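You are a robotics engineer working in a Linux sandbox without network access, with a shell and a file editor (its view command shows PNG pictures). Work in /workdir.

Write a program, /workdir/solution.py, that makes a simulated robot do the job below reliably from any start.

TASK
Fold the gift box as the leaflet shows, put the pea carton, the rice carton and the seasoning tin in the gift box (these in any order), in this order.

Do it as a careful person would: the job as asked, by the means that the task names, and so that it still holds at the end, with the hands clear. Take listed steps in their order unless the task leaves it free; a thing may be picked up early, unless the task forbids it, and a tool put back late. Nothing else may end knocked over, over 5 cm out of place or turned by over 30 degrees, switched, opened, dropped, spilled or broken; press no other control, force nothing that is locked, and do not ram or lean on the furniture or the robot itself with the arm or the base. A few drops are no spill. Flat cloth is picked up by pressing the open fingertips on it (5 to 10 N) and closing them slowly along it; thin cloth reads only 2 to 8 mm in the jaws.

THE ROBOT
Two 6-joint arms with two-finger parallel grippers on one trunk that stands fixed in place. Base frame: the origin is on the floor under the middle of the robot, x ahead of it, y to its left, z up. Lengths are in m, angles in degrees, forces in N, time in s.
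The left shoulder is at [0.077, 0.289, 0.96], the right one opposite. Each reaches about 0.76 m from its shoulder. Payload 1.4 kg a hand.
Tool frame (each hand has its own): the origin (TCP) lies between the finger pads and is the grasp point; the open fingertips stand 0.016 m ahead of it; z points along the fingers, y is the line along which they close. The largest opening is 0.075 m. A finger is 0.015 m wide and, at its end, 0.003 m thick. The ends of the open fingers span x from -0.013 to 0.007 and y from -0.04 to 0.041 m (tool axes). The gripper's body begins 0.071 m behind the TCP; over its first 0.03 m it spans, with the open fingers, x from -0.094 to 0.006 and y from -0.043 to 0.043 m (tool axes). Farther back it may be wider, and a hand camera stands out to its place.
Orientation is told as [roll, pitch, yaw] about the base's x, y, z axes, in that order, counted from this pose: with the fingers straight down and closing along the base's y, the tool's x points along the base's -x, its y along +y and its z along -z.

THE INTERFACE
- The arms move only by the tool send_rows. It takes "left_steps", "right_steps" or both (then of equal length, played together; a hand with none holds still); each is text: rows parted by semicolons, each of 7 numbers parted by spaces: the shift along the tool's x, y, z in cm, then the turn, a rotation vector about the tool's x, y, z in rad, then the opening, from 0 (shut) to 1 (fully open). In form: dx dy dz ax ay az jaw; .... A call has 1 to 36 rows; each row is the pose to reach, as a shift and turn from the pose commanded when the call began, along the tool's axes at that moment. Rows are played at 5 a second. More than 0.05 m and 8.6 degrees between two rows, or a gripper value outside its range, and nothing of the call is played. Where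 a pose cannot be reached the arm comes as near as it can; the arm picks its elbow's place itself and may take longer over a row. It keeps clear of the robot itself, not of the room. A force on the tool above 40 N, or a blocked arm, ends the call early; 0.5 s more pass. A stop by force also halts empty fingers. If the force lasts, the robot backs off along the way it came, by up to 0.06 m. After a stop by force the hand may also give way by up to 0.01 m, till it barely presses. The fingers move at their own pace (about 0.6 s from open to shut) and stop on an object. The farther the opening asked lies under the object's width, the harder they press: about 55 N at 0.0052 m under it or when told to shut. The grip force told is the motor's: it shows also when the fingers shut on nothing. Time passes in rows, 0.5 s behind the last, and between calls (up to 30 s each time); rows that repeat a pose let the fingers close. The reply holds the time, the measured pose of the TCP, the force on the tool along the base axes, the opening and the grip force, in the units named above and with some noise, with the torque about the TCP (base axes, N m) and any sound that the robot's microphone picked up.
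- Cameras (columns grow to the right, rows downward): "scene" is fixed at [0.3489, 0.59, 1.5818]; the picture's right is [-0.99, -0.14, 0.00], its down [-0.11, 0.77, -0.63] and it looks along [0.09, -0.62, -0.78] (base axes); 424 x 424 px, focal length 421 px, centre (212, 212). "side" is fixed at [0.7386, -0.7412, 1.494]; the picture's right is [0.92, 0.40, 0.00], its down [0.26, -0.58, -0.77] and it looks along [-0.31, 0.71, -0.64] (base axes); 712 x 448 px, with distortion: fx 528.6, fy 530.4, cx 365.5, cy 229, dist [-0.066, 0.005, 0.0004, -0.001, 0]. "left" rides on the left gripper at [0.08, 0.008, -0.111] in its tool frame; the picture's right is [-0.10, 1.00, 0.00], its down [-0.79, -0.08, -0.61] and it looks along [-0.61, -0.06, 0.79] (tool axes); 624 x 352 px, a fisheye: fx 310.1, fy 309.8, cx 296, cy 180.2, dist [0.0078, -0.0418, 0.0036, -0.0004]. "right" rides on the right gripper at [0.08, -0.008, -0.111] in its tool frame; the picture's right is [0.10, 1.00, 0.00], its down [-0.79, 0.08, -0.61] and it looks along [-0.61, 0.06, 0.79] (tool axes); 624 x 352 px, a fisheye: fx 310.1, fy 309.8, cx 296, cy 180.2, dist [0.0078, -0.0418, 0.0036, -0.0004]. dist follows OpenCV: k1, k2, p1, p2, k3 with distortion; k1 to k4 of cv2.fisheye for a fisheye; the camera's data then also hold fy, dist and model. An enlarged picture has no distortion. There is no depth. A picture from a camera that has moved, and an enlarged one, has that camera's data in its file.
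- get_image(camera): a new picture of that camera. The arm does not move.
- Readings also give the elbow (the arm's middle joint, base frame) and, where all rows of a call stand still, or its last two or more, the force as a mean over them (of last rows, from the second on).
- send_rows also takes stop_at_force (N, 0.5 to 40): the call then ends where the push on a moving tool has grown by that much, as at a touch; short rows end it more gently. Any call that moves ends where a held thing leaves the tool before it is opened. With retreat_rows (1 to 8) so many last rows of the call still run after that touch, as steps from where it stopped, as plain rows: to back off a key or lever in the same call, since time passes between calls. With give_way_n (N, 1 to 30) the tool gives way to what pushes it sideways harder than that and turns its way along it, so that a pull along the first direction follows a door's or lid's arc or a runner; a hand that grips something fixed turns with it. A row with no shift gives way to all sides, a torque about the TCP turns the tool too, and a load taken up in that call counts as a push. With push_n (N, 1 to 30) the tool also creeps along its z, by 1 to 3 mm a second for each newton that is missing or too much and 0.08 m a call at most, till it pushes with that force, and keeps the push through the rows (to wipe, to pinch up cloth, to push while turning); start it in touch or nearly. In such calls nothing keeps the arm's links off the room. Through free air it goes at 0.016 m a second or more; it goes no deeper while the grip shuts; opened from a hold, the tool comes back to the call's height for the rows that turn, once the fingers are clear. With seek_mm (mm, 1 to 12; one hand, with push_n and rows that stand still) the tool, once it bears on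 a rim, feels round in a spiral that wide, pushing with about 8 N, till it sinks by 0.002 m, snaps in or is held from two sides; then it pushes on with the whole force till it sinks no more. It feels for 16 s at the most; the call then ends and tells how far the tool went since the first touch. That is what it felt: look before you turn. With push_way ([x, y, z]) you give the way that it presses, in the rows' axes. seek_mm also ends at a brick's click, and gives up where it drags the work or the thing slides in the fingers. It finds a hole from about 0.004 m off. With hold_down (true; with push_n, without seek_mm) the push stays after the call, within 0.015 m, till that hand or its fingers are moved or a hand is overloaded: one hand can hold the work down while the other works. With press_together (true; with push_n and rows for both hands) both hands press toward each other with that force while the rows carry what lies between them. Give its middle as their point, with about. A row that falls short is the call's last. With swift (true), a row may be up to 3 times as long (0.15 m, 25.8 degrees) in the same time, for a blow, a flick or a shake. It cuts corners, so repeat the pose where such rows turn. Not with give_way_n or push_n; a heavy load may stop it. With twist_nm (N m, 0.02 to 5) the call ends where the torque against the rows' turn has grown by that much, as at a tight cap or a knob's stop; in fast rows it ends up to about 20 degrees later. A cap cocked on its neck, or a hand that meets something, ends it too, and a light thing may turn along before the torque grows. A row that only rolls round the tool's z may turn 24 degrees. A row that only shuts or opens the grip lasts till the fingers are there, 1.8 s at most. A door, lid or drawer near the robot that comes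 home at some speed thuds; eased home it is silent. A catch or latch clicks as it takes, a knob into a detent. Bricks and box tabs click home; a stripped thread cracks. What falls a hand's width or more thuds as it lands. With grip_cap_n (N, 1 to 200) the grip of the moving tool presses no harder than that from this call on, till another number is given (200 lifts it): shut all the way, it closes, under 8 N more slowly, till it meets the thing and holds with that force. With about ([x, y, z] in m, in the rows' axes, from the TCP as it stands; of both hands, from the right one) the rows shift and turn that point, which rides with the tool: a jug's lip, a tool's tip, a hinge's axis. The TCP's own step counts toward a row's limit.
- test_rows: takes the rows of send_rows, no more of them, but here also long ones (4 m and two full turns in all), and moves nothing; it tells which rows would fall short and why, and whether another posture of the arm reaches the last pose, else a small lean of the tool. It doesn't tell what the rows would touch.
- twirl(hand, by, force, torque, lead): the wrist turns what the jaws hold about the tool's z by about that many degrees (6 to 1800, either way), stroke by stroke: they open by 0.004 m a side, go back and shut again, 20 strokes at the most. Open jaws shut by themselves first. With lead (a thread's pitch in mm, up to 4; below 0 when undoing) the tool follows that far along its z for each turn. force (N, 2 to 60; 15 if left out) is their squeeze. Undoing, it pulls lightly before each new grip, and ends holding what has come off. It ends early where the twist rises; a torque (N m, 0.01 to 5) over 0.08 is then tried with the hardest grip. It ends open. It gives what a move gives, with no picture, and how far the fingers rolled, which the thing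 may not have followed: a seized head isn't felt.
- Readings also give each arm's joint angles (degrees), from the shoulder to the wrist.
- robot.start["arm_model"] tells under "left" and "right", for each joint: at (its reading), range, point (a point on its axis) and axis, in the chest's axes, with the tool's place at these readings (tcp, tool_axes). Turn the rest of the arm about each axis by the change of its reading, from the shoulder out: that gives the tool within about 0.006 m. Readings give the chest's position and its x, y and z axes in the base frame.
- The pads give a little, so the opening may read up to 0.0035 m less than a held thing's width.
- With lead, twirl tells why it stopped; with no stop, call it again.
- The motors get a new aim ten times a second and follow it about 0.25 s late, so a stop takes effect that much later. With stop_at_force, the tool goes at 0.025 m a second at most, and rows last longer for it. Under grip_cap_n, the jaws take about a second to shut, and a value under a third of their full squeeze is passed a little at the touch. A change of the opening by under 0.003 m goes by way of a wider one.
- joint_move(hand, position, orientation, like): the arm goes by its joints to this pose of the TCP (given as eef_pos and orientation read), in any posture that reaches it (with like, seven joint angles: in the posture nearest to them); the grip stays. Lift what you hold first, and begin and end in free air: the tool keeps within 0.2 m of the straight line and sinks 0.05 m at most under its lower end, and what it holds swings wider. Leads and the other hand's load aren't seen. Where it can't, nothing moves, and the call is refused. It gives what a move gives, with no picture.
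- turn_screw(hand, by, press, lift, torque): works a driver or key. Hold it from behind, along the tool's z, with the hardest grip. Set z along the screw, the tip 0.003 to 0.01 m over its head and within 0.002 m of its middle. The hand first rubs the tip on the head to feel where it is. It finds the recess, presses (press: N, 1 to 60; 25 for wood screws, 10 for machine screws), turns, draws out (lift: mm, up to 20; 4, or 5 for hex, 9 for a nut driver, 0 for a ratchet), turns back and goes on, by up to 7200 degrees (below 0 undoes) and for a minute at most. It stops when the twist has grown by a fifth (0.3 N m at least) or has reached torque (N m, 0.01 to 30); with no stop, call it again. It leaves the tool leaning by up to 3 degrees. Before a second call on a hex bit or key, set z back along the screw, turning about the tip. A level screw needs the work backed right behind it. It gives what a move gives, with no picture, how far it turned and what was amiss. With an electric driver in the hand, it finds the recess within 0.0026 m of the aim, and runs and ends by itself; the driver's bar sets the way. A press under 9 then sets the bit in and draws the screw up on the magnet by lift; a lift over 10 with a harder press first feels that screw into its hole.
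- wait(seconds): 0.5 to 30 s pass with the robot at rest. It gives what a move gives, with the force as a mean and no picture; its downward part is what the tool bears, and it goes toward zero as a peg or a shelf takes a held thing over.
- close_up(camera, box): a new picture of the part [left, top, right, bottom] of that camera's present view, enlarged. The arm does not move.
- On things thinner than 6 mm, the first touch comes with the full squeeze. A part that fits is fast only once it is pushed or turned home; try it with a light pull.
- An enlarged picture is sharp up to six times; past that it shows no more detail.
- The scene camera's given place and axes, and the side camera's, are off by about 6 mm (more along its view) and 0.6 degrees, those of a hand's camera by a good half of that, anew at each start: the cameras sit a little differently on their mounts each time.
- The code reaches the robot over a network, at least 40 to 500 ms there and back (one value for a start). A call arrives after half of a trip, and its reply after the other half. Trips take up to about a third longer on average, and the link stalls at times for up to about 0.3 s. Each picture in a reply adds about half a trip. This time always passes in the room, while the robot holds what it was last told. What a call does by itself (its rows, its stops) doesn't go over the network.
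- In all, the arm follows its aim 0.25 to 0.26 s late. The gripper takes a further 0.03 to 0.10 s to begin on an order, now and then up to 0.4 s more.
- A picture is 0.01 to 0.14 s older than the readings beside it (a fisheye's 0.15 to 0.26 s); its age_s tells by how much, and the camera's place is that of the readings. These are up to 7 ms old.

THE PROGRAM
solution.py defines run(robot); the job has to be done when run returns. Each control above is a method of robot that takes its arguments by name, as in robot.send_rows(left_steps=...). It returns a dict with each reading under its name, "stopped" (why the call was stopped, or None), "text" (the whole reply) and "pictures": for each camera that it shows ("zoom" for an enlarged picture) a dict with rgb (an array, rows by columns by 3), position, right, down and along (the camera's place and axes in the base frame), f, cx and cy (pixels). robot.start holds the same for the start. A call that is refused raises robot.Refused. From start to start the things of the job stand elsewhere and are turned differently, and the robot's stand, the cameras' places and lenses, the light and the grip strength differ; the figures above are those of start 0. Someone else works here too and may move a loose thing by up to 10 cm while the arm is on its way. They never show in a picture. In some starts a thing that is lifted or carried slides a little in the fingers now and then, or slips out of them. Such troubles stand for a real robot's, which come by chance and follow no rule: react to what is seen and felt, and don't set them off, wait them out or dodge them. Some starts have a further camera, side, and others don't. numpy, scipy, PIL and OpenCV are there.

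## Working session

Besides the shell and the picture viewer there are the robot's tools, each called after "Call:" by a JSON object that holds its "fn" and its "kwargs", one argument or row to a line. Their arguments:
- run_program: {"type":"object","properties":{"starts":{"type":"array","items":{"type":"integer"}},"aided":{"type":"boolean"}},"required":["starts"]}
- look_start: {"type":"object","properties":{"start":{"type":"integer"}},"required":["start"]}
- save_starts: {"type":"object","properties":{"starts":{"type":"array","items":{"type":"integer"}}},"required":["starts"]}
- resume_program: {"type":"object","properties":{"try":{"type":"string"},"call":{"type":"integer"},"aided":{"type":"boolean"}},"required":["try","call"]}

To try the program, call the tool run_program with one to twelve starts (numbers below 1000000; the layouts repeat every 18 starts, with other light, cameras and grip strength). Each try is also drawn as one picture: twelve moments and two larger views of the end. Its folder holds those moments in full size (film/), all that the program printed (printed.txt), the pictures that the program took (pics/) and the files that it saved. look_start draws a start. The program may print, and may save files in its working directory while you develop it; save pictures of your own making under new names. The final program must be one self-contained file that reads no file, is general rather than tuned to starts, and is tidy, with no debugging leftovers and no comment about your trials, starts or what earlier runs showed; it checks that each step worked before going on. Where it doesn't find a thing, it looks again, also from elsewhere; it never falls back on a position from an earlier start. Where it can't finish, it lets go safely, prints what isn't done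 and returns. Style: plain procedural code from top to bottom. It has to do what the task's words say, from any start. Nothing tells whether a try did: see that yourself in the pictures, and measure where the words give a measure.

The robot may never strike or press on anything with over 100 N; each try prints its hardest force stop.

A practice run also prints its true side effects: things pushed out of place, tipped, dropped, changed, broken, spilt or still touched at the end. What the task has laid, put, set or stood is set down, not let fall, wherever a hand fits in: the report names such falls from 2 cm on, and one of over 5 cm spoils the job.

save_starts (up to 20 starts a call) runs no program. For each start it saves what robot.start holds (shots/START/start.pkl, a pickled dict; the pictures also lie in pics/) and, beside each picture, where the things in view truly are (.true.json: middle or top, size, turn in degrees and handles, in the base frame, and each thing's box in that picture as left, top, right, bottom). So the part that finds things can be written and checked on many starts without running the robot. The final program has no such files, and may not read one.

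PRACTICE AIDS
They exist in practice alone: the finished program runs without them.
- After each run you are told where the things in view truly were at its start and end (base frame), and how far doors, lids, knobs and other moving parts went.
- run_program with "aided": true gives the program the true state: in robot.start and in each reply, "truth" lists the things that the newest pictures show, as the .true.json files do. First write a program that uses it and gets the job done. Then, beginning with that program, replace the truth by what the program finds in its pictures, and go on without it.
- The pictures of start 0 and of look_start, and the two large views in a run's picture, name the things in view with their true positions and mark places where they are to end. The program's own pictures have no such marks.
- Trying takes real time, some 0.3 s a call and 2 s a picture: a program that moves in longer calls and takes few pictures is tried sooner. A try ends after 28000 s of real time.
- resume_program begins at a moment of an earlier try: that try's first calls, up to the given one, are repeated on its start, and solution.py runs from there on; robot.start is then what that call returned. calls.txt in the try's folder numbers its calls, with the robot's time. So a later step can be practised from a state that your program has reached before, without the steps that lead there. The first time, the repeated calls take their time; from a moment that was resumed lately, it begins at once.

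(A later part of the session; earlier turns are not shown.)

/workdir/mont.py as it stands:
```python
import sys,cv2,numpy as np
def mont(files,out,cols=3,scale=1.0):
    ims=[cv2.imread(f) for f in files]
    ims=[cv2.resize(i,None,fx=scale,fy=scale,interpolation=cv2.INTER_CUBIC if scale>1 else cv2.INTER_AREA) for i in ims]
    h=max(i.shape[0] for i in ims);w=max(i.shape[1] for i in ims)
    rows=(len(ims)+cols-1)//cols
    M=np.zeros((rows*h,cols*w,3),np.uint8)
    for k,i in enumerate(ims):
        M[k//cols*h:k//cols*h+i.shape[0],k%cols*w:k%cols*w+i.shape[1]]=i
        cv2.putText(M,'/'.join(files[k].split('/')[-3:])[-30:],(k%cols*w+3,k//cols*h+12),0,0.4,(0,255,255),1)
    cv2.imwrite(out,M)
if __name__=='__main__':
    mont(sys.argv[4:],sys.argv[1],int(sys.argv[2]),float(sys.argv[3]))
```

```bash
cd /workdir; d=$(ls -d runs/* | tail -1); cut -c1-250 $d/log.txt
```

```text
   2 mount left [-2.2 -4.   4.7] [-0.1  0.6  0.1 -0.7]
   2 fit1 159/0 d[-2.5 -6.9  0.6 -2.9 -0.8  1. ] sd[1.4 1.9 0.4] 
   4 fit2 108/0 d[ 4.9  3.7  1.   0.3 -0.5 -0.7] sd[1.7 1.5 1.6] 
  11 land2 | l tip [ 93.5 129.7  -3.5] lean 0.5 F [-1. -0. 19.] o74.8 g0 | box [410, 142, 742] h86 t0 
  14 drag | l tip [ 78.8 125.2   1.7] lean -0.0 F [-2.  5. 19.] o75.1 g0 | box [383, 186, 742] h68 t0 
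  16 drag | l tip [ 75.3 125.8   1.6] lean -0.2 F [-0.  7. 20.] o74.5 g0 | box [345, 242, 742] h43 t0 
  18 drag | l tip [ 93.  119.    2.9] lean -2.2 F [ 1.  8. 18.] o74.2 g0 | box [276, 270, 742] h29 t0 
  19 drag | l tip [ 94.8 121.3   3.8] lean -1.3 F [ 1. 10. 21.] o74.2 g0 | box [268, 274, 742] h28 t0 
  24 fit3 144/0 d[ 0.   9.9  5.5 -0.3 -0.8  1.6] sd[2.1 3.8 1. ] 
  24 turned [270.2 273.6] 30 | l tip [-16.7  22.2 194.9] lean 2.7 F [-0. -1. -1.] o75.1 g0 | box [268, 274, 741] h28 t0 
  26 fit4 97/2 d[-1.9 -3.1  1.   0.2  0.3 -1. ] sd[1.7 2.4 1.6] 
  33 land2 | l tip [ 94.5 126.9  -1. ] lean -0.2 F [-0.  1. 18.] o74.8 g0 | box [268, 274, 742] h28 t0 
  36 drag | l tip [ 75.2 116.    1.2] lean -1.7 F [-3.  4. 17.] o75.1 g0 | box [273, 305, 742] h16 t0 
  37 drag | l tip [ 74.6 116.1   3. ] lean -1.7 F [-3.  6. 19.] o75.1 g0 | box [275, 321, 741] h10 t0 
  42 fit5 138/0 d[-0.7  6.8  5.3  0.3 -0.4  2.8] sd[3.  2.6 0.7] 
  42 turned [275.5 318.5] 11 | l tip [ 18.5   3.1 194.5] lean 2.7 F [ 1.  2. -0.] o75.1 g0 | box [275, 322, 742] h10 t0 
  44 fit6 114/2 d[ 1.2 -0.7  1.  -0.2  0.1 -0.3] sd[1.7 1.3 1.2] w+ -0~2(-0) w- -0~2(0)
  50 land2 | l tip [90.  58.3 -1.6] lean 2.3 F [-2.  0. 25.] o74.8 g0 | box [275, 322, 741] h10 t0 
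  56 pinch | l tip [89.3 58.5  1.4] lean 2.4 F [ 1.  2. 24.] o67.0 g14 | box [276, 319, 741] h10 t0 
  58    tilt | l tip [71.8 61.5 23.8] lean -36.0 F [ 2. -0. 28.] o58.9 g7 | box [275, 320, 741] h10 t0 w+=49
  63 fit7 115/10 d[-0.   1.2  3.5  0.2  0.3  0.1] sd[1.8 1.4 1.1] w+ 17~3(20) w- 0~2(0)
  68 astride | l tip [103.   56.6  10.1] lean 45.0 F [ 2.  1. -1.] o30.2 g0 | box [275, 321, 741] h10 t0 w+=20
  70 gripped | l tip [90.1 56.8 29.6] lean 46.6 F [ 1.  0. -0.] o2.0 g52 | box [275, 330, 746] h9 t3 w+=40
  74 over 138 | l tip [38.  68.  30.9] lean -47.2 F [-2. -0.  6.] o2.0 g52 | box [279, 316, 741] h9 t0 e+-=-3 e++=-3 w+=138
  81 fit8 110/2 d[ 0.8 -3.8  0.5 -0.3 -0.3 -0.1] sd[1.6 1.5 1.5] w+ 72~1(71) w- 0~1(1)
  88 land2 | l tip [55.2 57.  -1.8] lean 2.1 F [-2.  1. 22.] o74.8 g0 | box [276, 319, 741] h10 t0 w+=71
   !! ['stopped in row 12 (left hand): the force on the tool passed its limit at 40 N (the readings are from after the stop); the commande']
  91 flat 166 | l tip [42.1 57.5 18. ] lean -24.7 F [ 0. -0.  1.] o28.7 g0 | box [270, 335, 742] h13 t0 w+=95
  94 fit9 83/0 d[-14.3  25.2   2.2   1.6   0.8   5.4] sd[3.3 4.3 2.7] w+ 78~4(73) w- -0~2(1)
 101 land2 | l tip [52.1 70.3 -1.2] lean 0.6 F [-1. -0. 22.] o74.5 g0 | box [264, 350, 741] h15 t0 w+=73
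 104 flat 171 | l tip [38.6 71.6  7.4] lean -11.5 F [ 1. -0. 20.] o33.1 g6 | box [265, 350, 741] h15 t0 w+=115
 108 fit10 94/3 d[-7.5 17.7  1.2  0.5 -0.2  3.3] sd[2.  2.4 2.7] w+ 78~2(74) w- -1~1(1)
 116 land2 | l tip [51.8 70.9 -0.1] lean 0.4 F [-1. -0. 21.] o74.5 g0 | box [256, 365, 741] h18 t0 w+=74
 119 flat 176 | l tip [42.4 72.3  6.2] lean -8.9 F [ 1.  1. 20.] o33.1 g8 | box [256, 365, 741] h18 t0 w+=102
 122 fit11 92/9 d[-6.5 12.9  2.2  0.2 -0.3  3. ] sd[2.  2.5 2.7] w+ 79~2(75) w- -1~1(1)
 130 land2 | l tip [51.6 68.7 -0.7] lean 0.4 F [-2.  1. 20.] o74.5 g0 | box [249, 376, 741] h22 t0 w+=75
 133 flat 181 | l tip [42.7 70.2  4.5] lean -4.5 F [ 2. -0. 21.] o33.6 g10 | box [249, 377, 741] h22 t0 w+=96
 137 fit12 100/3 d[-4.9 13.   0.7  0.1  0.3  2.8] sd[1.8 1.8 2.2] w+ 77~1(76) w- -1~1(1)
 144 land2 | l tip [53.  70.1  0.9] lean 0.4 F [-3.  0. 20.] o74.5 g0 | box [242, 386, 741] h24 t0 w+=75
 148 flat 186 | l tip [45.7 71.1  2.7] lean -1.3 F [ 1.  1. 21.] o33.9 g10 | box [242, 386, 741] h24 t0 w+=92
 151 fit13 102/4 d[-4.8  9.2 -1.2  0.1  0.1  2.8] sd[1.8 1.9 2.4] w+ 78~1(76) w- -2~1(1)
 158 land2 | l tip [52.  69.1  2.7] lean 0.3 F [-3.  0. 22.] o74.5 g0 | box [237, 395, 741] h27 t0 w+=76
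 161 flat 191 | l tip [45.4 70.7  1.3] lean 2.1 F [ 0. -1. 21.] o33.6 g8 | box [237, 396, 741] h27 t0 w+=88
 165 fit14 98/3 d[-4.8  9.  -0.  -0.1 -0.1  3.4] sd[1.9 2.2 2.6] w+ 78~2(76) w- -2~1(1)
 166 fit15 102/0 d[-2.1  8.9  5.2  0.9 -0.8  0.3] sd[1.4 1.6 1.2] w- -2~2(1) w+ 78~1(76)
 174 land2 | l tip [-91.3  70.2  -2.3] lean -2.0 F [ 1.  1. 24.] o74.5 g0 | box [232, 405, 741] h31 t0 w+=76
 180 pinch | l tip [-92.3  70.2   1.4] lean -2.0 F [-2.  0. 24.] o71.9 g14 | box [232, 405, 741] h31 t0 w+=76
 183    tilt | l tip [-69.   66.1  12. ] lean 35.1 F [-1.  0. 20.] o45.5 g0 | box [234, 402, 741] h31 t0 w-=23 w+=76
 187 fit16 88/3 d[ 3.5 -1.6  2.7 -0.3 -0.5 -0.2] sd[2.  2.4 1.5] w- 18~3(23) w+ 77~2(76)
 192 astride | l tip [-104.7   69.9   12.8] lean -44.8 F [-3. -0.  2.] o30.2 g0 | box [234, 402, 741] h31 t0 w-=23 w+=76
 195 gripped | l tip [-88.6  68.5  28. ] lean -46.5 F [-1.  1. -0.] o2.0 g52 | box [241, 392, 745] h32 t3 w-=39 w+=76
 199 over 138 | l tip [-35.5  60.1  17.2] lean 44.5 F [ 0. -0.  0.] o2.0 g52 | box [234, 391, 742] h29 t1 w-=134 w+=76
 205 fit17 97/1 d[-1.  -7.2  1.4  0.2  0.2  0.5] sd[1.4 1.9 1.6] w- 70~2(69) w+ 76~1(76)
 212 land2 | l tip [-58.   69.4  -2.2] lean -1.9 F [-2.  1. 19.] o75.1 g0 | box [236, 395, 741] h31 t0 w-=69 w+=76
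 216 flat 166 | l tip [-44.4  66.    5.6] lean 16.6 F [-1.  0. 15.] o29.3 g3 | box [235, 395, 741] h31 t0 w-=134 w+=76
 219 fit18 89/3 d[  3.7 -23.5   3.9  -0.8  -0.7  -5.5] sd[2.4 2.1 2.9] w- 77~2(74) w+ 76~2(75)
 227 land2 | l tip [-51.   69.7  -2.8] lean -1.4 F [ 0. -0. 20.] o74.5 g0 | box [243, 371, 741] h25 t0 w-=74 w+=75
 230 flat 171 | l tip [-42.2  67.3   5.2] lean 12.1 F [ 1.  1. 19.] o32.5 g4 | box [243, 371, 741] h25 t0 w-=134 w+=75
 233 fit19 93/3 d[  8.2 -20.1   2.4   0.1   0.1  -3. ] sd[1.8 2.1 1.8] w- 76~2(76) w+ 76~1(75)
 241 land2 | l tip [-52.7  70.1  -0.9] lean -1.8 F [-0.  1. 22.] o74.8 g0 | box [247, 353, 741] h22 t0 w-=76 w+=75
 244 flat 176 | l tip [-49.4  67.6   4.9] lean 9.4 F [ 0.  2. 21.] o33.1 g7 | box [247, 353, 741] h22 t0 w-=115 w+=75
 248 fit20 98/3 d[  1.8 -15.    1.9  -0.6   0.1  -3.4] sd[1.7 1.9 1.8] w- 77~2(77) w+ 75~1(75)
 255 land2 | l tip [-51.8  70.3  -0.4] lean -1.6 F [ 1.  1. 21.] o75.1 g0 | box [249, 339, 741] h19 t0 w-=77 w+=75
 258 flat 181 | l tip [-50.9  68.6   4.2] lean 5.9 F [-1.  1. 22.] o34.2 g10 | box [249, 338, 741] h19 t0 w-=104 w+=75
 262 fit21 93/3 d[  0.6 -12.8   2.2  -0.1   0.   -2.5] sd[1.7 2.  1.9] w- 77~2(78) w+ 75~1(75)
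 269 land2 | l tip [-51.8  70.1  -0.8] lean -1.7 F [ 1.  0. 21.] o75.1 g0 | box [250, 328, 741] h16 t0 w-=78 w+=75
 272 flat 186 | l tip [-51.4  69.7   3.1] lean 2.2 F [ 0.  2. 23.] o34.2 g9 | box [251, 327, 741] h17 t0 w-=95 w+=75
 276 fit22 81/7 d[-8.2 -1.7  9.7 -1.2  0.4 -3.1] sd[3.7 1.8 1.8] w- 99~12(78) w+ 75~2(75)
 282 take | l tip [75.2 -1.3 27.9] lean 0.4 F [-0.  0.  0.] o2.0 g52 | box [250, 329, 742] h14 t0 w-=77 w+=89
 285 carried | l tip [73.6 -5.4 32.3] lean 1.0 F [-3.  1.  3.] o2.0 g52 | box [344, 231, 745] h79 t2 E-=2 w-=77 w+=90
 288 SAVE state023
 291 mount right [-7.1 -3.  28.5] [-1.4  4.2  1.1 -4.1]
 291 fit24 109/45 d[11.5 -0.1  1.9 -2.   1.  -2. ] sd[2.2 0.6 2.4] w+ 75~1(76) w- 99~2(77)
 291 fit25 107/45 d[ 3.  -8.9  1.8 -1.9  0.9  2. ] sd[1.2 0.5 2.3] 
 298 take | r tip [ 75.9 -67.2  28.9] lean 0.2 F [ 0.  0. -1.] o2.0 g51 | box [352, 231, 742] h78 t0 w-=77 w+=91
 301 held | r tip [ 76.4 -69.5  27.2] lean 0.1 F [1. 1. 8.] o2.0 g51 | box [352, 231, 742] h78 t0 w-=77 w+=91
 302 fit26 139/18 d[-0.8 -0.3 -7.8  0.4  0.4  2.4] sd[2.  1.3 1.7] w+ 81~1(91) w- 99~3(77)
 308 ear | l tip [ 74.3 151.1  29.7] lean -0.1 F [-0.  0.  0.] o2.3 g52 | box [351, 231, 742] h78 t0 w-?77 w+=90
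 314 ear over | l tip [46.9 72.4 30.5] lean 0.6 F [0. 2. 1.] o2.3 g53 | r tip [ 73.  -71.9  26.9] lean 0.1 F [1. 0. 8.] o2.3 g52 | box [346, 229, 742] h81 t0 e++=149 w-=77 w+=90
 321 fit27 133/13 d[-6.6 -3.5  4.4  0.5 -1.8  0.6] sd[1.9 1.6 2. ] w+ 85~1(90) w- 99~3(77)
 327 ear | l tip [-62.2 151.   30.3] lean -0.4 F [0. 1. 0.] o2.0 g52 | box [348, 230, 742] h79 t0 e++=79 w-=88 w+=90
 333 ear over | l tip [-56.   72.7  29.6] lean -0.8 F [ 0.  4. -1.] o2.0 g52 | r tip [ 76.  -68.2  26.5] lean 0.2 F [-0. -3.  9.] o2.3 g52 | box [344, 229, 743] h81 t1 e-+=161 e++=79 w-=88 w+=91
 339 fit28 160/2 d[ 3.7  1.3 -2.8 -0.6  0.5  0.4] sd[1.5 1.4 1.7] w+ 88~1(90) w- 98~3(78)
 347 land2 | l tip [ -1.  193.4  -4.4] lean -1.8 F [ 1. -1. 23.] o74.8 g0 | box [349, 230, 741] h79 t0 e-+=85 e++=79 w-?78 w+=90
 354 pinch | l tip [ -1.  193.1   1.5] lean -1.7 F [ 2.  2. 24.] o72.8 g14 | box [349, 230, 741] h79 t0 e-+=85 e++=79 w-?78 w+=90
 357    tilt | l tip [ -2.  161.   10.3] lean 32.0 F [-7.  2. 29.] o21.2 g0 | box [349, 230, 742] h79 t0 e-+=98 e++=102 i+=5 w-?78 w+=90
 362 fit29 140/23 d[-4.  -0.9  8.4 -0.1 -2.  -2.3] sd[1.5 0.9 1.9] w+ 85~1(89) w- 98~3(78) t+ 1~5(1) i+ 4~5(5)
 369 land2 | l tip [ -1.  193.6  -5.5] lean -0.5 F [ 1. -1. 23.] o74.8 g0 | box [352, 230, 741] h77 t0 e-+=85 e++=79 w-?78 w+=90
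 375 pinch | l tip [ -1.  195.9   1.5] lean -0.3 F [ 2.  1. 24.] o69.6 g12 | box [352, 230, 741] h77 t0 e-+=85 e++=79 w-?78 w+=90
 377    tilt | l tip [ -5.7 167.6   8.6] lean 33.5 F [-9.  4. 30.] o32.5 g0 | box [352, 230, 742] h77 t0 e-+=108 e++=107 i+=4 t+=2 w-?78 w+=90
 382 fit30 133/12 d[ 2.1 -0.1  5.3 -0.5  0.8  0. ] sd[1.8 0.8 1.2] w+ 83~1(90) w- 98~3(78) t+ 12~6(2) i+ 12~5(4)
 382 SAVE state031
 387 behind | l tip [ -0.1 236.6   6.1] lean -24.8 F [-2. -2. -0.] o0.0 g38 | box [353, 230, 741] h77 t0 e-+=85 e++=79 i+=4 t+=2 w-?78 w+=90
 390 roll [196.1  48.   25.    0. ] | l tip [  1.1 215.9  44. ] lean -21.9 F [-0.  4. -0.] o0.0 g38 | box [353, 230, 741] h77 t0 e-+=85 e++=79 E+=10 i+=20 t+=14 w-?78 w+=90
 394 roll [105.6  84.7  25.    0. ] | l tip [ -0.9 106.7  83. ] lean -25.0 F [1. 1. 2.] o0.0 g38 | box [352, 230, 742] h77 t0 e-+=85 e++=79 i+=6 t+=22 w-=72 w+=89
 395 roll [88 78 25  0] | l tip [-1.1 89.6 77.1] lean -25.0 F [2. 2. 0.] o0.0 g38 | box [352, 230, 741] h77 t0 e-+=85 e++=79 i+=6 t+=22 w-=72 w+=90
 397 roll [80 66 20 60] | l tip [  1.1 107.7  58.1] lean -20.0 F [-0.  1.  0.] o60.3 g0 | box [352, 230, 741] h77 t0 e-+=84 e++=79 i+=6 t+=22 w-=72 w+=90
 398 roll [77 52 15 60] | l tip [ -0.4 106.4  43. ] lean -15.4 F [ 3.  2. -1.] o60.3 g0 | box [352, 230, 742] h77 t0 e-+=84 e++=79 i+=6 t+=22 w-=72 w+=90
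 399 roll [80 38  8 48] | l tip [ -0.3 104.4  32.4] lean -8.4 F [ 0.  1. -0.] o48.1 g0 | box [352, 230, 741] h77 t0 e-+=84 e++=79 i+=6 t+=22 w-=72 w+=90
 401 roll [88 27  0 36] | l tip [ -1.2 106.3  25.3] lean -0.5 F [-1. -1. -0.] o36.2 g0 | box [352, 230, 742] h77 t0 e-+=84 e++=79 i+=6 t+=22 w-=72 w+=90
 403 squeezed | l tip [  0.5 110.7  24.6] lean 0.2 F [0. 1. 3.] o2.0 g52 | box [352, 230, 741] h77 t0 e-+=92 e++=79 i+=6 t+=22 w-=72 w+=90
 404 wiggle | l tip [  0.1 101.5  22.6] lean 5.1 F [ 4.  3. 10.] o2.9 g52 | box [352, 230, 741] h77 t0 e-+=99 e++=79 i+=6 t+=22 w-=73 w+=90
 406 wiggle | l tip [  0.  120.8  21.7] lean -4.1 F [-0. -2.  4.] o2.6 g53 | box [352, 230, 741] h77 t0 e-+=83 e++=79 i+=6 t+=22 w-=74 w+=90
 407 wiggle | l tip [  1.1 112.4  22.3] lean 0.2 F [ 1. -1.  6.] o2.0 g52 | box [352, 230, 741] h77 t0 e-+=90 e++=79 i+=6 t+=22 w-=74 w+=90
 411 rolled | l tip [ -7.6 113.   88.6] lean 0.1 F [ 0. -0. -1.] o50.2 g0 | box [352, 230, 742] h77 t0 e-+=85 e++=79 i+=7 t+=22 w-=74 w+=90
```

```bash
cd /workdir
awk '($1>344 && $1<359) || ($1>368 && $1<380) || ($1>86 && $1<93) || $1=="left" || $1=="the"' runs/027_start14/moves.txt | cut -c1-230 | head -50; grep -A1 -B1 'as much' runs/027_start14/moves.txt | cut -c1-200 | head -20; ls runs/027_start14/*.png; python3 mont.py v/m.png 3 0.7 $(ls runs/027_start14/s*_roll.png | head -3) runs/027_start14/pics/$(ls runs/027_start14/pics | grep 'right.png' | sed -n 2p) $(ls runs/027_start14/pics/*left.png | tail -2)
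```

```text
 86.5 l at [343.2 272.4 754.6] rpy [-0.2 -1.6 10.2] aim-at [-12.4   4.4 -23.1] rot [1.2 1.7 0.1] F [-0.5 -0.4 19.6] M [-0.12, 0.03, 0.05] o74.8 g0 q [  4.  31. 122.  25.  90.  14.]
 87.8 l at [343.1 271.  754.5] rpy [-0.7 -1.6 10.1] aim-at [ -8.   -5.2 -25.2] rot [-1.9  0.9  0.1] F [ 0.5  1.9 21.7] M [0.18, 0.06, -0.06] o74.8 g0 q [  4.  31. 122.  25.  90.  14.]
 90.7 l at [339.9 291.  769.2] rpy [-27.5  -1.6  10.5] aim-at [-15.2  18.1 -38.1] rot [16.5  3.9 -1.4] F [ 0.  -0.5  1.3] M [-0.04, 0.01, 0.03] o28.7 g0 q [-14.  31. 124.  25.  62.  -4.]
 92.7 l at [339.  293.1 831.5] rpy [-25.9  -1.9  10.1] aim-at [ 0.9 -2.1  7.7] rot [-1.6  0.   0.4] F [ 0.   0.7 -0.6] M [-0.02, -0.02, -0.01] o28.7 g0 q [-13.  20. 121.  39.  64.  -3.]
346.0 l at [377.7 422.4 754.2] rpy [ -2.7  -3.6 -10.6] aim-at [-21.8 -11.4 -35.6] rot [-2.8  3.5 -0.3] F [ 1.1 -0.1 20. ] M [0.3, 0.06, 0.06] o74.8 g0 q [-19.  39. 108.  32.  86. -30.]
353.5 l at [377.7 422.5 753.7] rpy [ -2.5  -3.4 -10.7] aim-at [-20.   -7.2 -39.9] rot [-1.4  3.  -0.3] F [ 1.9  1.3 24.2] M [-0.46, 0.29, 0.04] o72.8 g14 q [-19.  39. 107.  32.  86. -30.]
356.8 l at [369.2 382.2 760.2] rpy [31.  -6.6 -6.3] aim-at [-31.9 -21.8 -42.7] rot [-7.2  7.6 -2.8] F [-6.9  3.6 29.3] M [-1.72, -1.82, -0.11] o21.2 g0 q [  1.  33. 124.  13. 120.  -6.]
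358.0 l at [372.8 398.  772.7] rpy [34.8 -7.9 -4.5] aim-at [-35.5 -37.6 -55.2] rot [-10.9   9.2  -4.9] F [-9.3  8.1 31.3] M [-2.42, -1.9, -0.2] o72.5 g0 q [ -0.  32. 124.  14. 124.  -6.]
358.0 r at [402.1 138.  779.6] rpy [  1.5 -34.9  74.3] aim-at [-22.9 -29.9 -42.4] rot [-7.8  4.4  0.5] F [ 0.8 -0.7  8. ] M [0.27, 0.28, -0.07] o2.3 g51 q [ 49.  55.  74.  19.  74. -21.]
369.0 l at [382.  420.  755.4] rpy [ -0.7  -4.8 -13.8] aim-at [-26.1  -9.9 -39.4] rot [-2.6  4.3  0. ] F [ 0.7 -1.5 23. ] M [0.18, 0.11, 0.02] o74.8 g0 q [-18.  37. 109.  30.  87. -32.]
374.7 l at [382.4 422.2 755.4] rpy [ -0.5  -4.9 -13.9] aim-at [-26.5 -12.1 -39.4] rot [-2.8  4.4  0.1] F [ 2.3  0.4 23.6] M [-0.18, 0.21, 0.02] o69.6 g12 q [-18.  37. 109.  30.  87. -32.]
376.8 l at [369.8 386.9 759.9] rpy [32.8 -7.3 -8.6] aim-at [-35.3 -26.8 -44.7] rot [-7.6  8.6 -3.8] F [-8.   6.3 30.2] M [-2.17, -1.91, -0.13] o32.5 g0 q [  1.  32. 126.   9. 122.  -9.]
378.0 l at [368.2 399.9 772.7] rpy [36.4 -8.  -6.6] aim-at [-33.7 -39.8 -57.5] rot [-11.2   9.8  -6.1] F [-10.6   8.9  34.8] M [-2.83, -2.04, -0.27] o72.2 g0 q [  0.  31. 126.  10. 125.  -8.]
runs/027_start14/film.png
runs/027_start14/s032_roll.png
runs/027_start14/s033_roll.png
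runs/027_start14/s034_roll.png
runs/027_start14/s035_roll.png
runs/027_start14/s036_roll.png
runs/027_start14/s037_roll.png
runs/027_start14/s038_roll.png
runs/027_start14/s039_roll.png
runs/027_start14/s040_roll.png
```

View /workdir/v/m.png

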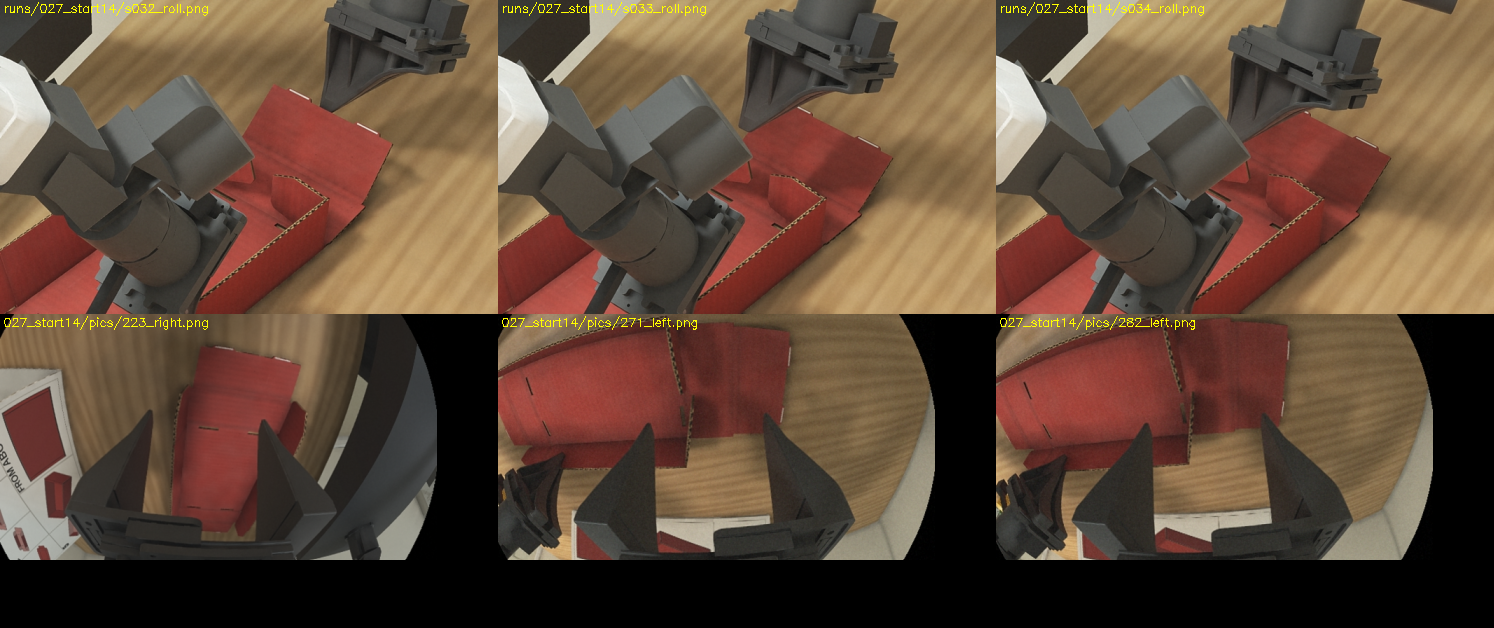

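```bash
cd /workdir && ls && cat mk.sh && wc -l src/*
```

```text
__pycache__
cam.py
dev.py
e1.py
e2.py
e3.py
e4.py
geo.py
log.txt
mk.sh
mont.py
moves.txt
ortho.py
pics
refit.py
runs
shots
solution.py
src
st.sh
start0
t1.py
t2.py
t3.py
t4.py
t5.py
t6.py
t7.py
v
vis.py
#!/bin/bash
# mk.sh part... : dev build
cd /workdir; cat src/a_base.py src/b_model.py $(for f in "$@"; do echo src/$f.py; done) src/z_dbg.py > solution.py; python3 -m py_compile solution.py
  273 src/a_base.py
  289 src/b_model.py
   34 src/c_drag.py
  105 src/d_walls.py
  107 src/e_ends.py
   23 src/x1.py
   61 src/z_dbg.py
  892 total
```

```bash
cd /workdir && cat src/a_base.py
```

```text
"""Fold the gift box as its leaflet shows, then set the two cartons and the tin in it.

Lengths are in mm, angles in degrees, poses are 4 x 4 matrices. The box frame lies on the table
under the middle of the box's floor, with Y along the box and Z up.
"""
from types import SimpleNamespace

import cv2
import numpy as np
from scipy.spatial.transform import Rotation

HANDS = ('left', 'right')
OPEN = 75.0                                     # widest opening of the jaws
TIP = np.array([0.0, 0.0, 16.0])                # between the fingertips, in the tool frame
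UP = np.array([0.0, 0.0, 1.0])
DOWN = np.diag([-1.0, 1.0, -1.0])               # tool axes at roll = pitch = yaw = 0
JOINTS = [0, 1, 3, 4, 5, 6]                     # the joints that move, of the seven that are read
STIFFNESS = np.array([80, 80, 80, 10, 10, 10])  # of those joints, N m / rad

S = SimpleNamespace()                           # the robot and what is known of the scene
inv = np.linalg.inv


class Trouble(Exception):
    """A step did not work, even after retries."""


# ---------------------------------------------------------------- geometry

def vec(*values):
    return np.array(values, float)


def sin(angle):
    return np.sin(np.radians(angle))


def cos(angle):
    return np.cos(np.radians(angle))


def wrap(angle, period=360):
    return (angle + period / 2) % period - period / 2


def spin(axis, angle):
    """Rotation matrix about 'x', 'y' or 'z'."""
    i, j = {'x': (1, 2), 'y': (2, 0), 'z': (0, 1)}[axis]
    R = np.eye(3)
    R[i, i] = R[j, j] = cos(angle)
    R[j, i], R[i, j] = sin(angle), -sin(angle)
    return R


def frame(R=None, p=(0, 0, 0)):
    T = np.eye(4)
    T[:3, 3] = p
    if R is not None:
        T[:3, :3] = R
    return T


def shift(x=0, y=0, z=0):
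    return frame(p=(x, y, z))


def turn(axis, angle):
    return frame(spin(axis, angle))


def apply(T, points):
    return np.asarray(points, float) @ T[:3, :3].T + T[:3, 3]


def about(R, pivot):
    return frame(R, pivot - R @ pivot)


def rotvec(R):
    return Rotation.from_matrix(R).as_rotvec(degrees=True)


def rotmat(v):
    return Rotation.from_rotvec(v, degrees=True).as_matrix()


def heading(T):
    """Direction of a level frame's Y axis, counted from the base's x."""
    return np.degrees(np.arctan2(T[1, 1], T[0, 1]))


def level_frame(x, y, direction):
    return frame(spin('z', direction - 90), (x, y, S.table))


# ---------------------------------------------------------------- arm model

def forward(hand, q):
    """Tool pose and Jacobian (mm and rad for each rad) at these joint angles."""
    model = S.model[hand]
    T = shift(*S.chest)
    points, axes = [], []
    for joint, angle in zip(JOINTS, q):
        point, axis = 1000 * vec(*model['point'][joint]), vec(*model['axis'][joint])
        axis /= np.linalg.norm(axis)
        points.append(apply(T, point))
        axes.append(T[:3, :3] @ axis)
        T = T @ about(rotmat(axis * (angle - model['at'][joint])), point)
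    T = T @ frame(rotmat(rotvec(np.array(model['tool_axes']).T)), 1000 * vec(*model['tcp']))
    return T, np.vstack([np.cross(axes, T[:3, 3] - points).T, np.transpose(axes)])


def joints_for(hand, T):
    q = vec(*S.reply[hand + '_joint angles'])[JOINTS]
    scale = vec(.001, .001, .001, 1, 1, 1)
    for _ in range(40):
        now, J = forward(hand, q)
        error = np.r_[T[:3, 3] - now[:3, 3], np.radians(rotvec(T[:3, :3] @ now[:3, :3].T))] * scale
        if np.abs(error).max() < 1e-5:
            break
        J = J * scale[:, None]
        step = np.degrees(np.linalg.solve(J.T @ J + 1e-5 * np.eye(6), J.T @ error))
        q += step * min(1, 20 / np.abs(step).max())
    return q


def room(hand, *poses):
    """The least distance of a joint from its limits in these poses; below 0 if out of reach."""
    limits, least = np.array(S.model[hand]['range'])[JOINTS], 99
    for T in poses:
        q = joints_for(hand, T)
        miss = np.abs(forward(hand, q)[0] - T).max()
        q = wrap(q)
        least = min(least, np.min([q - limits[:, 0], limits[:, 1] - q]), 99 if miss < 0.05 else -50)
    return least


def loaded(hand, T, force, at=TIP):
    """The command that makes the soft arm, standing at T, exert this force at a point of the tool."""
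    q = joints_for(hand, T)
    torque = forward(hand, q)[1].T @ np.r_[force, np.cross(T[:3, :3] @ at, force)] / 1000
    return forward(hand, q + np.degrees(torque / STIFFNESS))[0]


# ---------------------------------------------------------------- moving

def measured(hand):
    R = Rotation.from_euler('xyz', S.reply[hand + '_orientation'], degrees=True).as_matrix()
    return frame(R @ DOWN, 1000 * vec(*S.reply[hand + '_eef_pos']))


def opening(hand):
    return 1000 * S.reply[hand + '_opening']


def take_reply(reply):
    S.reply = reply
    dbg_reply(reply)
    if reply.get('stopped'):
        S.aim = {hand: measured(hand) for hand in HANDS}
    return reply.get('stopped')


def wait(seconds):
    take_reply(S.robot.wait(seconds=seconds))


def travel(hand, T):
    """Through free air, by the joints."""
    angles = Rotation.from_matrix(T[:3, :3] @ DOWN).as_euler('xyz', degrees=True)
    S.aim[hand] = T
    return take_reply(S.robot.joint_move(hand=hand, position=(T[:3, 3] / 1000).tolist(),
                                         orientation=angles.tolist()))


def move(hand, *poses, jaw=None, step=25, rate=7, rest=0, **options):
    """Straight through these poses, in rows of at most step mm and rate degrees. Tells why it stopped.

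    jaw is one opening, or one for each pose."""
    poses = poses or [S.aim[hand]]
    rows, last = [], S.aim[hand]
    for T, width in zip(poses, np.broadcast_to(S.jaw[hand] if jaw is None else jaw, len(poses))):
        way, twist = T[:3, 3] - last[:3, 3], rotvec(last[:3, :3].T @ T[:3, :3])
        count = int(max(np.linalg.norm(way) / step, np.linalg.norm(twist) / rate) - 1e-6) + 1
        rows += [(frame(last[:3, :3] @ rotmat(twist * k / count), last[:3, 3] + way * k / count), width)
                 for k in range(1, count + 1)]
        last = T
    rows += rows[-1:] * rest
    for first in range(0, len(rows), 36):
        part = rows[first:first + 36]
        steps = [(inv(S.aim[hand]) @ T, width) for T, width in part]
        text = ';'.join(' '.join('%.4f' % v for v in (*D[:3, 3] / 10, *np.radians(rotvec(D[:3, :3])), width / OPEN))
                        for D, width in steps)
        S.aim[hand], S.jaw[hand] = part[-1]
        stopped = take_reply(S.robot.send_rows(**{hand + '_steps': text}, **options))
        if stopped:
            return stopped
    return None


def arrive(hand, T, **options):
    """Move to T in free air and take out what the soft joints lag behind."""
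    stopped = move(hand, T, **options)
    if not stopped:
        now = measured(hand)
        way, twist = T[:3, 3] - now[:3, 3], rotvec(T[:3, :3] @ now[:3, :3].T)
        if 1 < np.linalg.norm(way) < 15:
            stopped = move(hand, frame(rotmat(0.7 * twist) @ T[:3, :3], T[:3, 3] + 0.8 * way))
    return stopped


def grip(hand, force=200):
    move(hand, jaw=0, grip_cap_n=force)
    return opening(hand)


def spread(hand, width=OPEN):
    if S.jaw[hand] != width:
        move(hand, jaw=width, grip_cap_n=200)


def relax(hand):
    """Take the load off a hand where it stands."""
    move(hand, measured(hand), step=10, rate=3)


def rise(hand, height):
    move(hand, shift(z=height) @ S.aim[hand])


# ---------------------------------------------------------------- poses in the box frame

def axes(closing, lean=0, pitch=0):
    """Fingers down with the tool's y heading this way from the box's X; lean lifts the +y finger."""
    return spin('z', closing - 90) @ spin('x', lean) @ DOWN @ spin('y', pitch)


def finger(side, width):
    """The inner face of one fingertip, in the tool frame."""
    return TIP + vec(0, side * width / 2, 0)


def pose(hand, point, R, at=TIP, force=None):
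    """The command that puts a point of the tool at a point of the box frame, pressing with a force."""
    world = S.box[:3, :3] @ R
    tip = apply(S.box, point) + world @ (TIP - at) + UP * S.height_error[hand]
    T = frame(S.tilt[hand].T @ world, tip) @ shift(*-TIP)
    return T if force is None else loaded(hand, T, S.box[:3, :3] @ force, at)


def in_box(hand):
    """Where the tool is in the box frame."""
    T = measured(hand)
    tip = apply(T, TIP) - UP * S.height_error[hand]
    return inv(S.box) @ frame(S.tilt[hand] @ T[:3, :3], tip) @ shift(*-TIP)


def press(hand, at, force):
    """Press straight down with a point of the tool, from the pose in which the hand now stands."""
    return move(hand, loaded(hand, measured(hand), -UP * force, at), step=6, rate=3, rest=1)


def land(hand, point, R, force, at=TIP):
    """Set both fingertips down, the point between them here, and let the wrist settle on them."""
    arrive(hand, pose(hand, point + UP * 10, R))
    move(hand, pose(hand, point, R), pose(hand, point, R, force=-UP * force), step=6, rate=3)
    press(hand, at, force)
    dbg('land2', hand)
    error = apply(in_box(hand), TIP)[2] - point[2]
    if abs(error) > 12:
        raise Trouble('the %s hand did not come down where it should' % hand)
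    S.height_error[hand] += error
    return in_box(hand)
```

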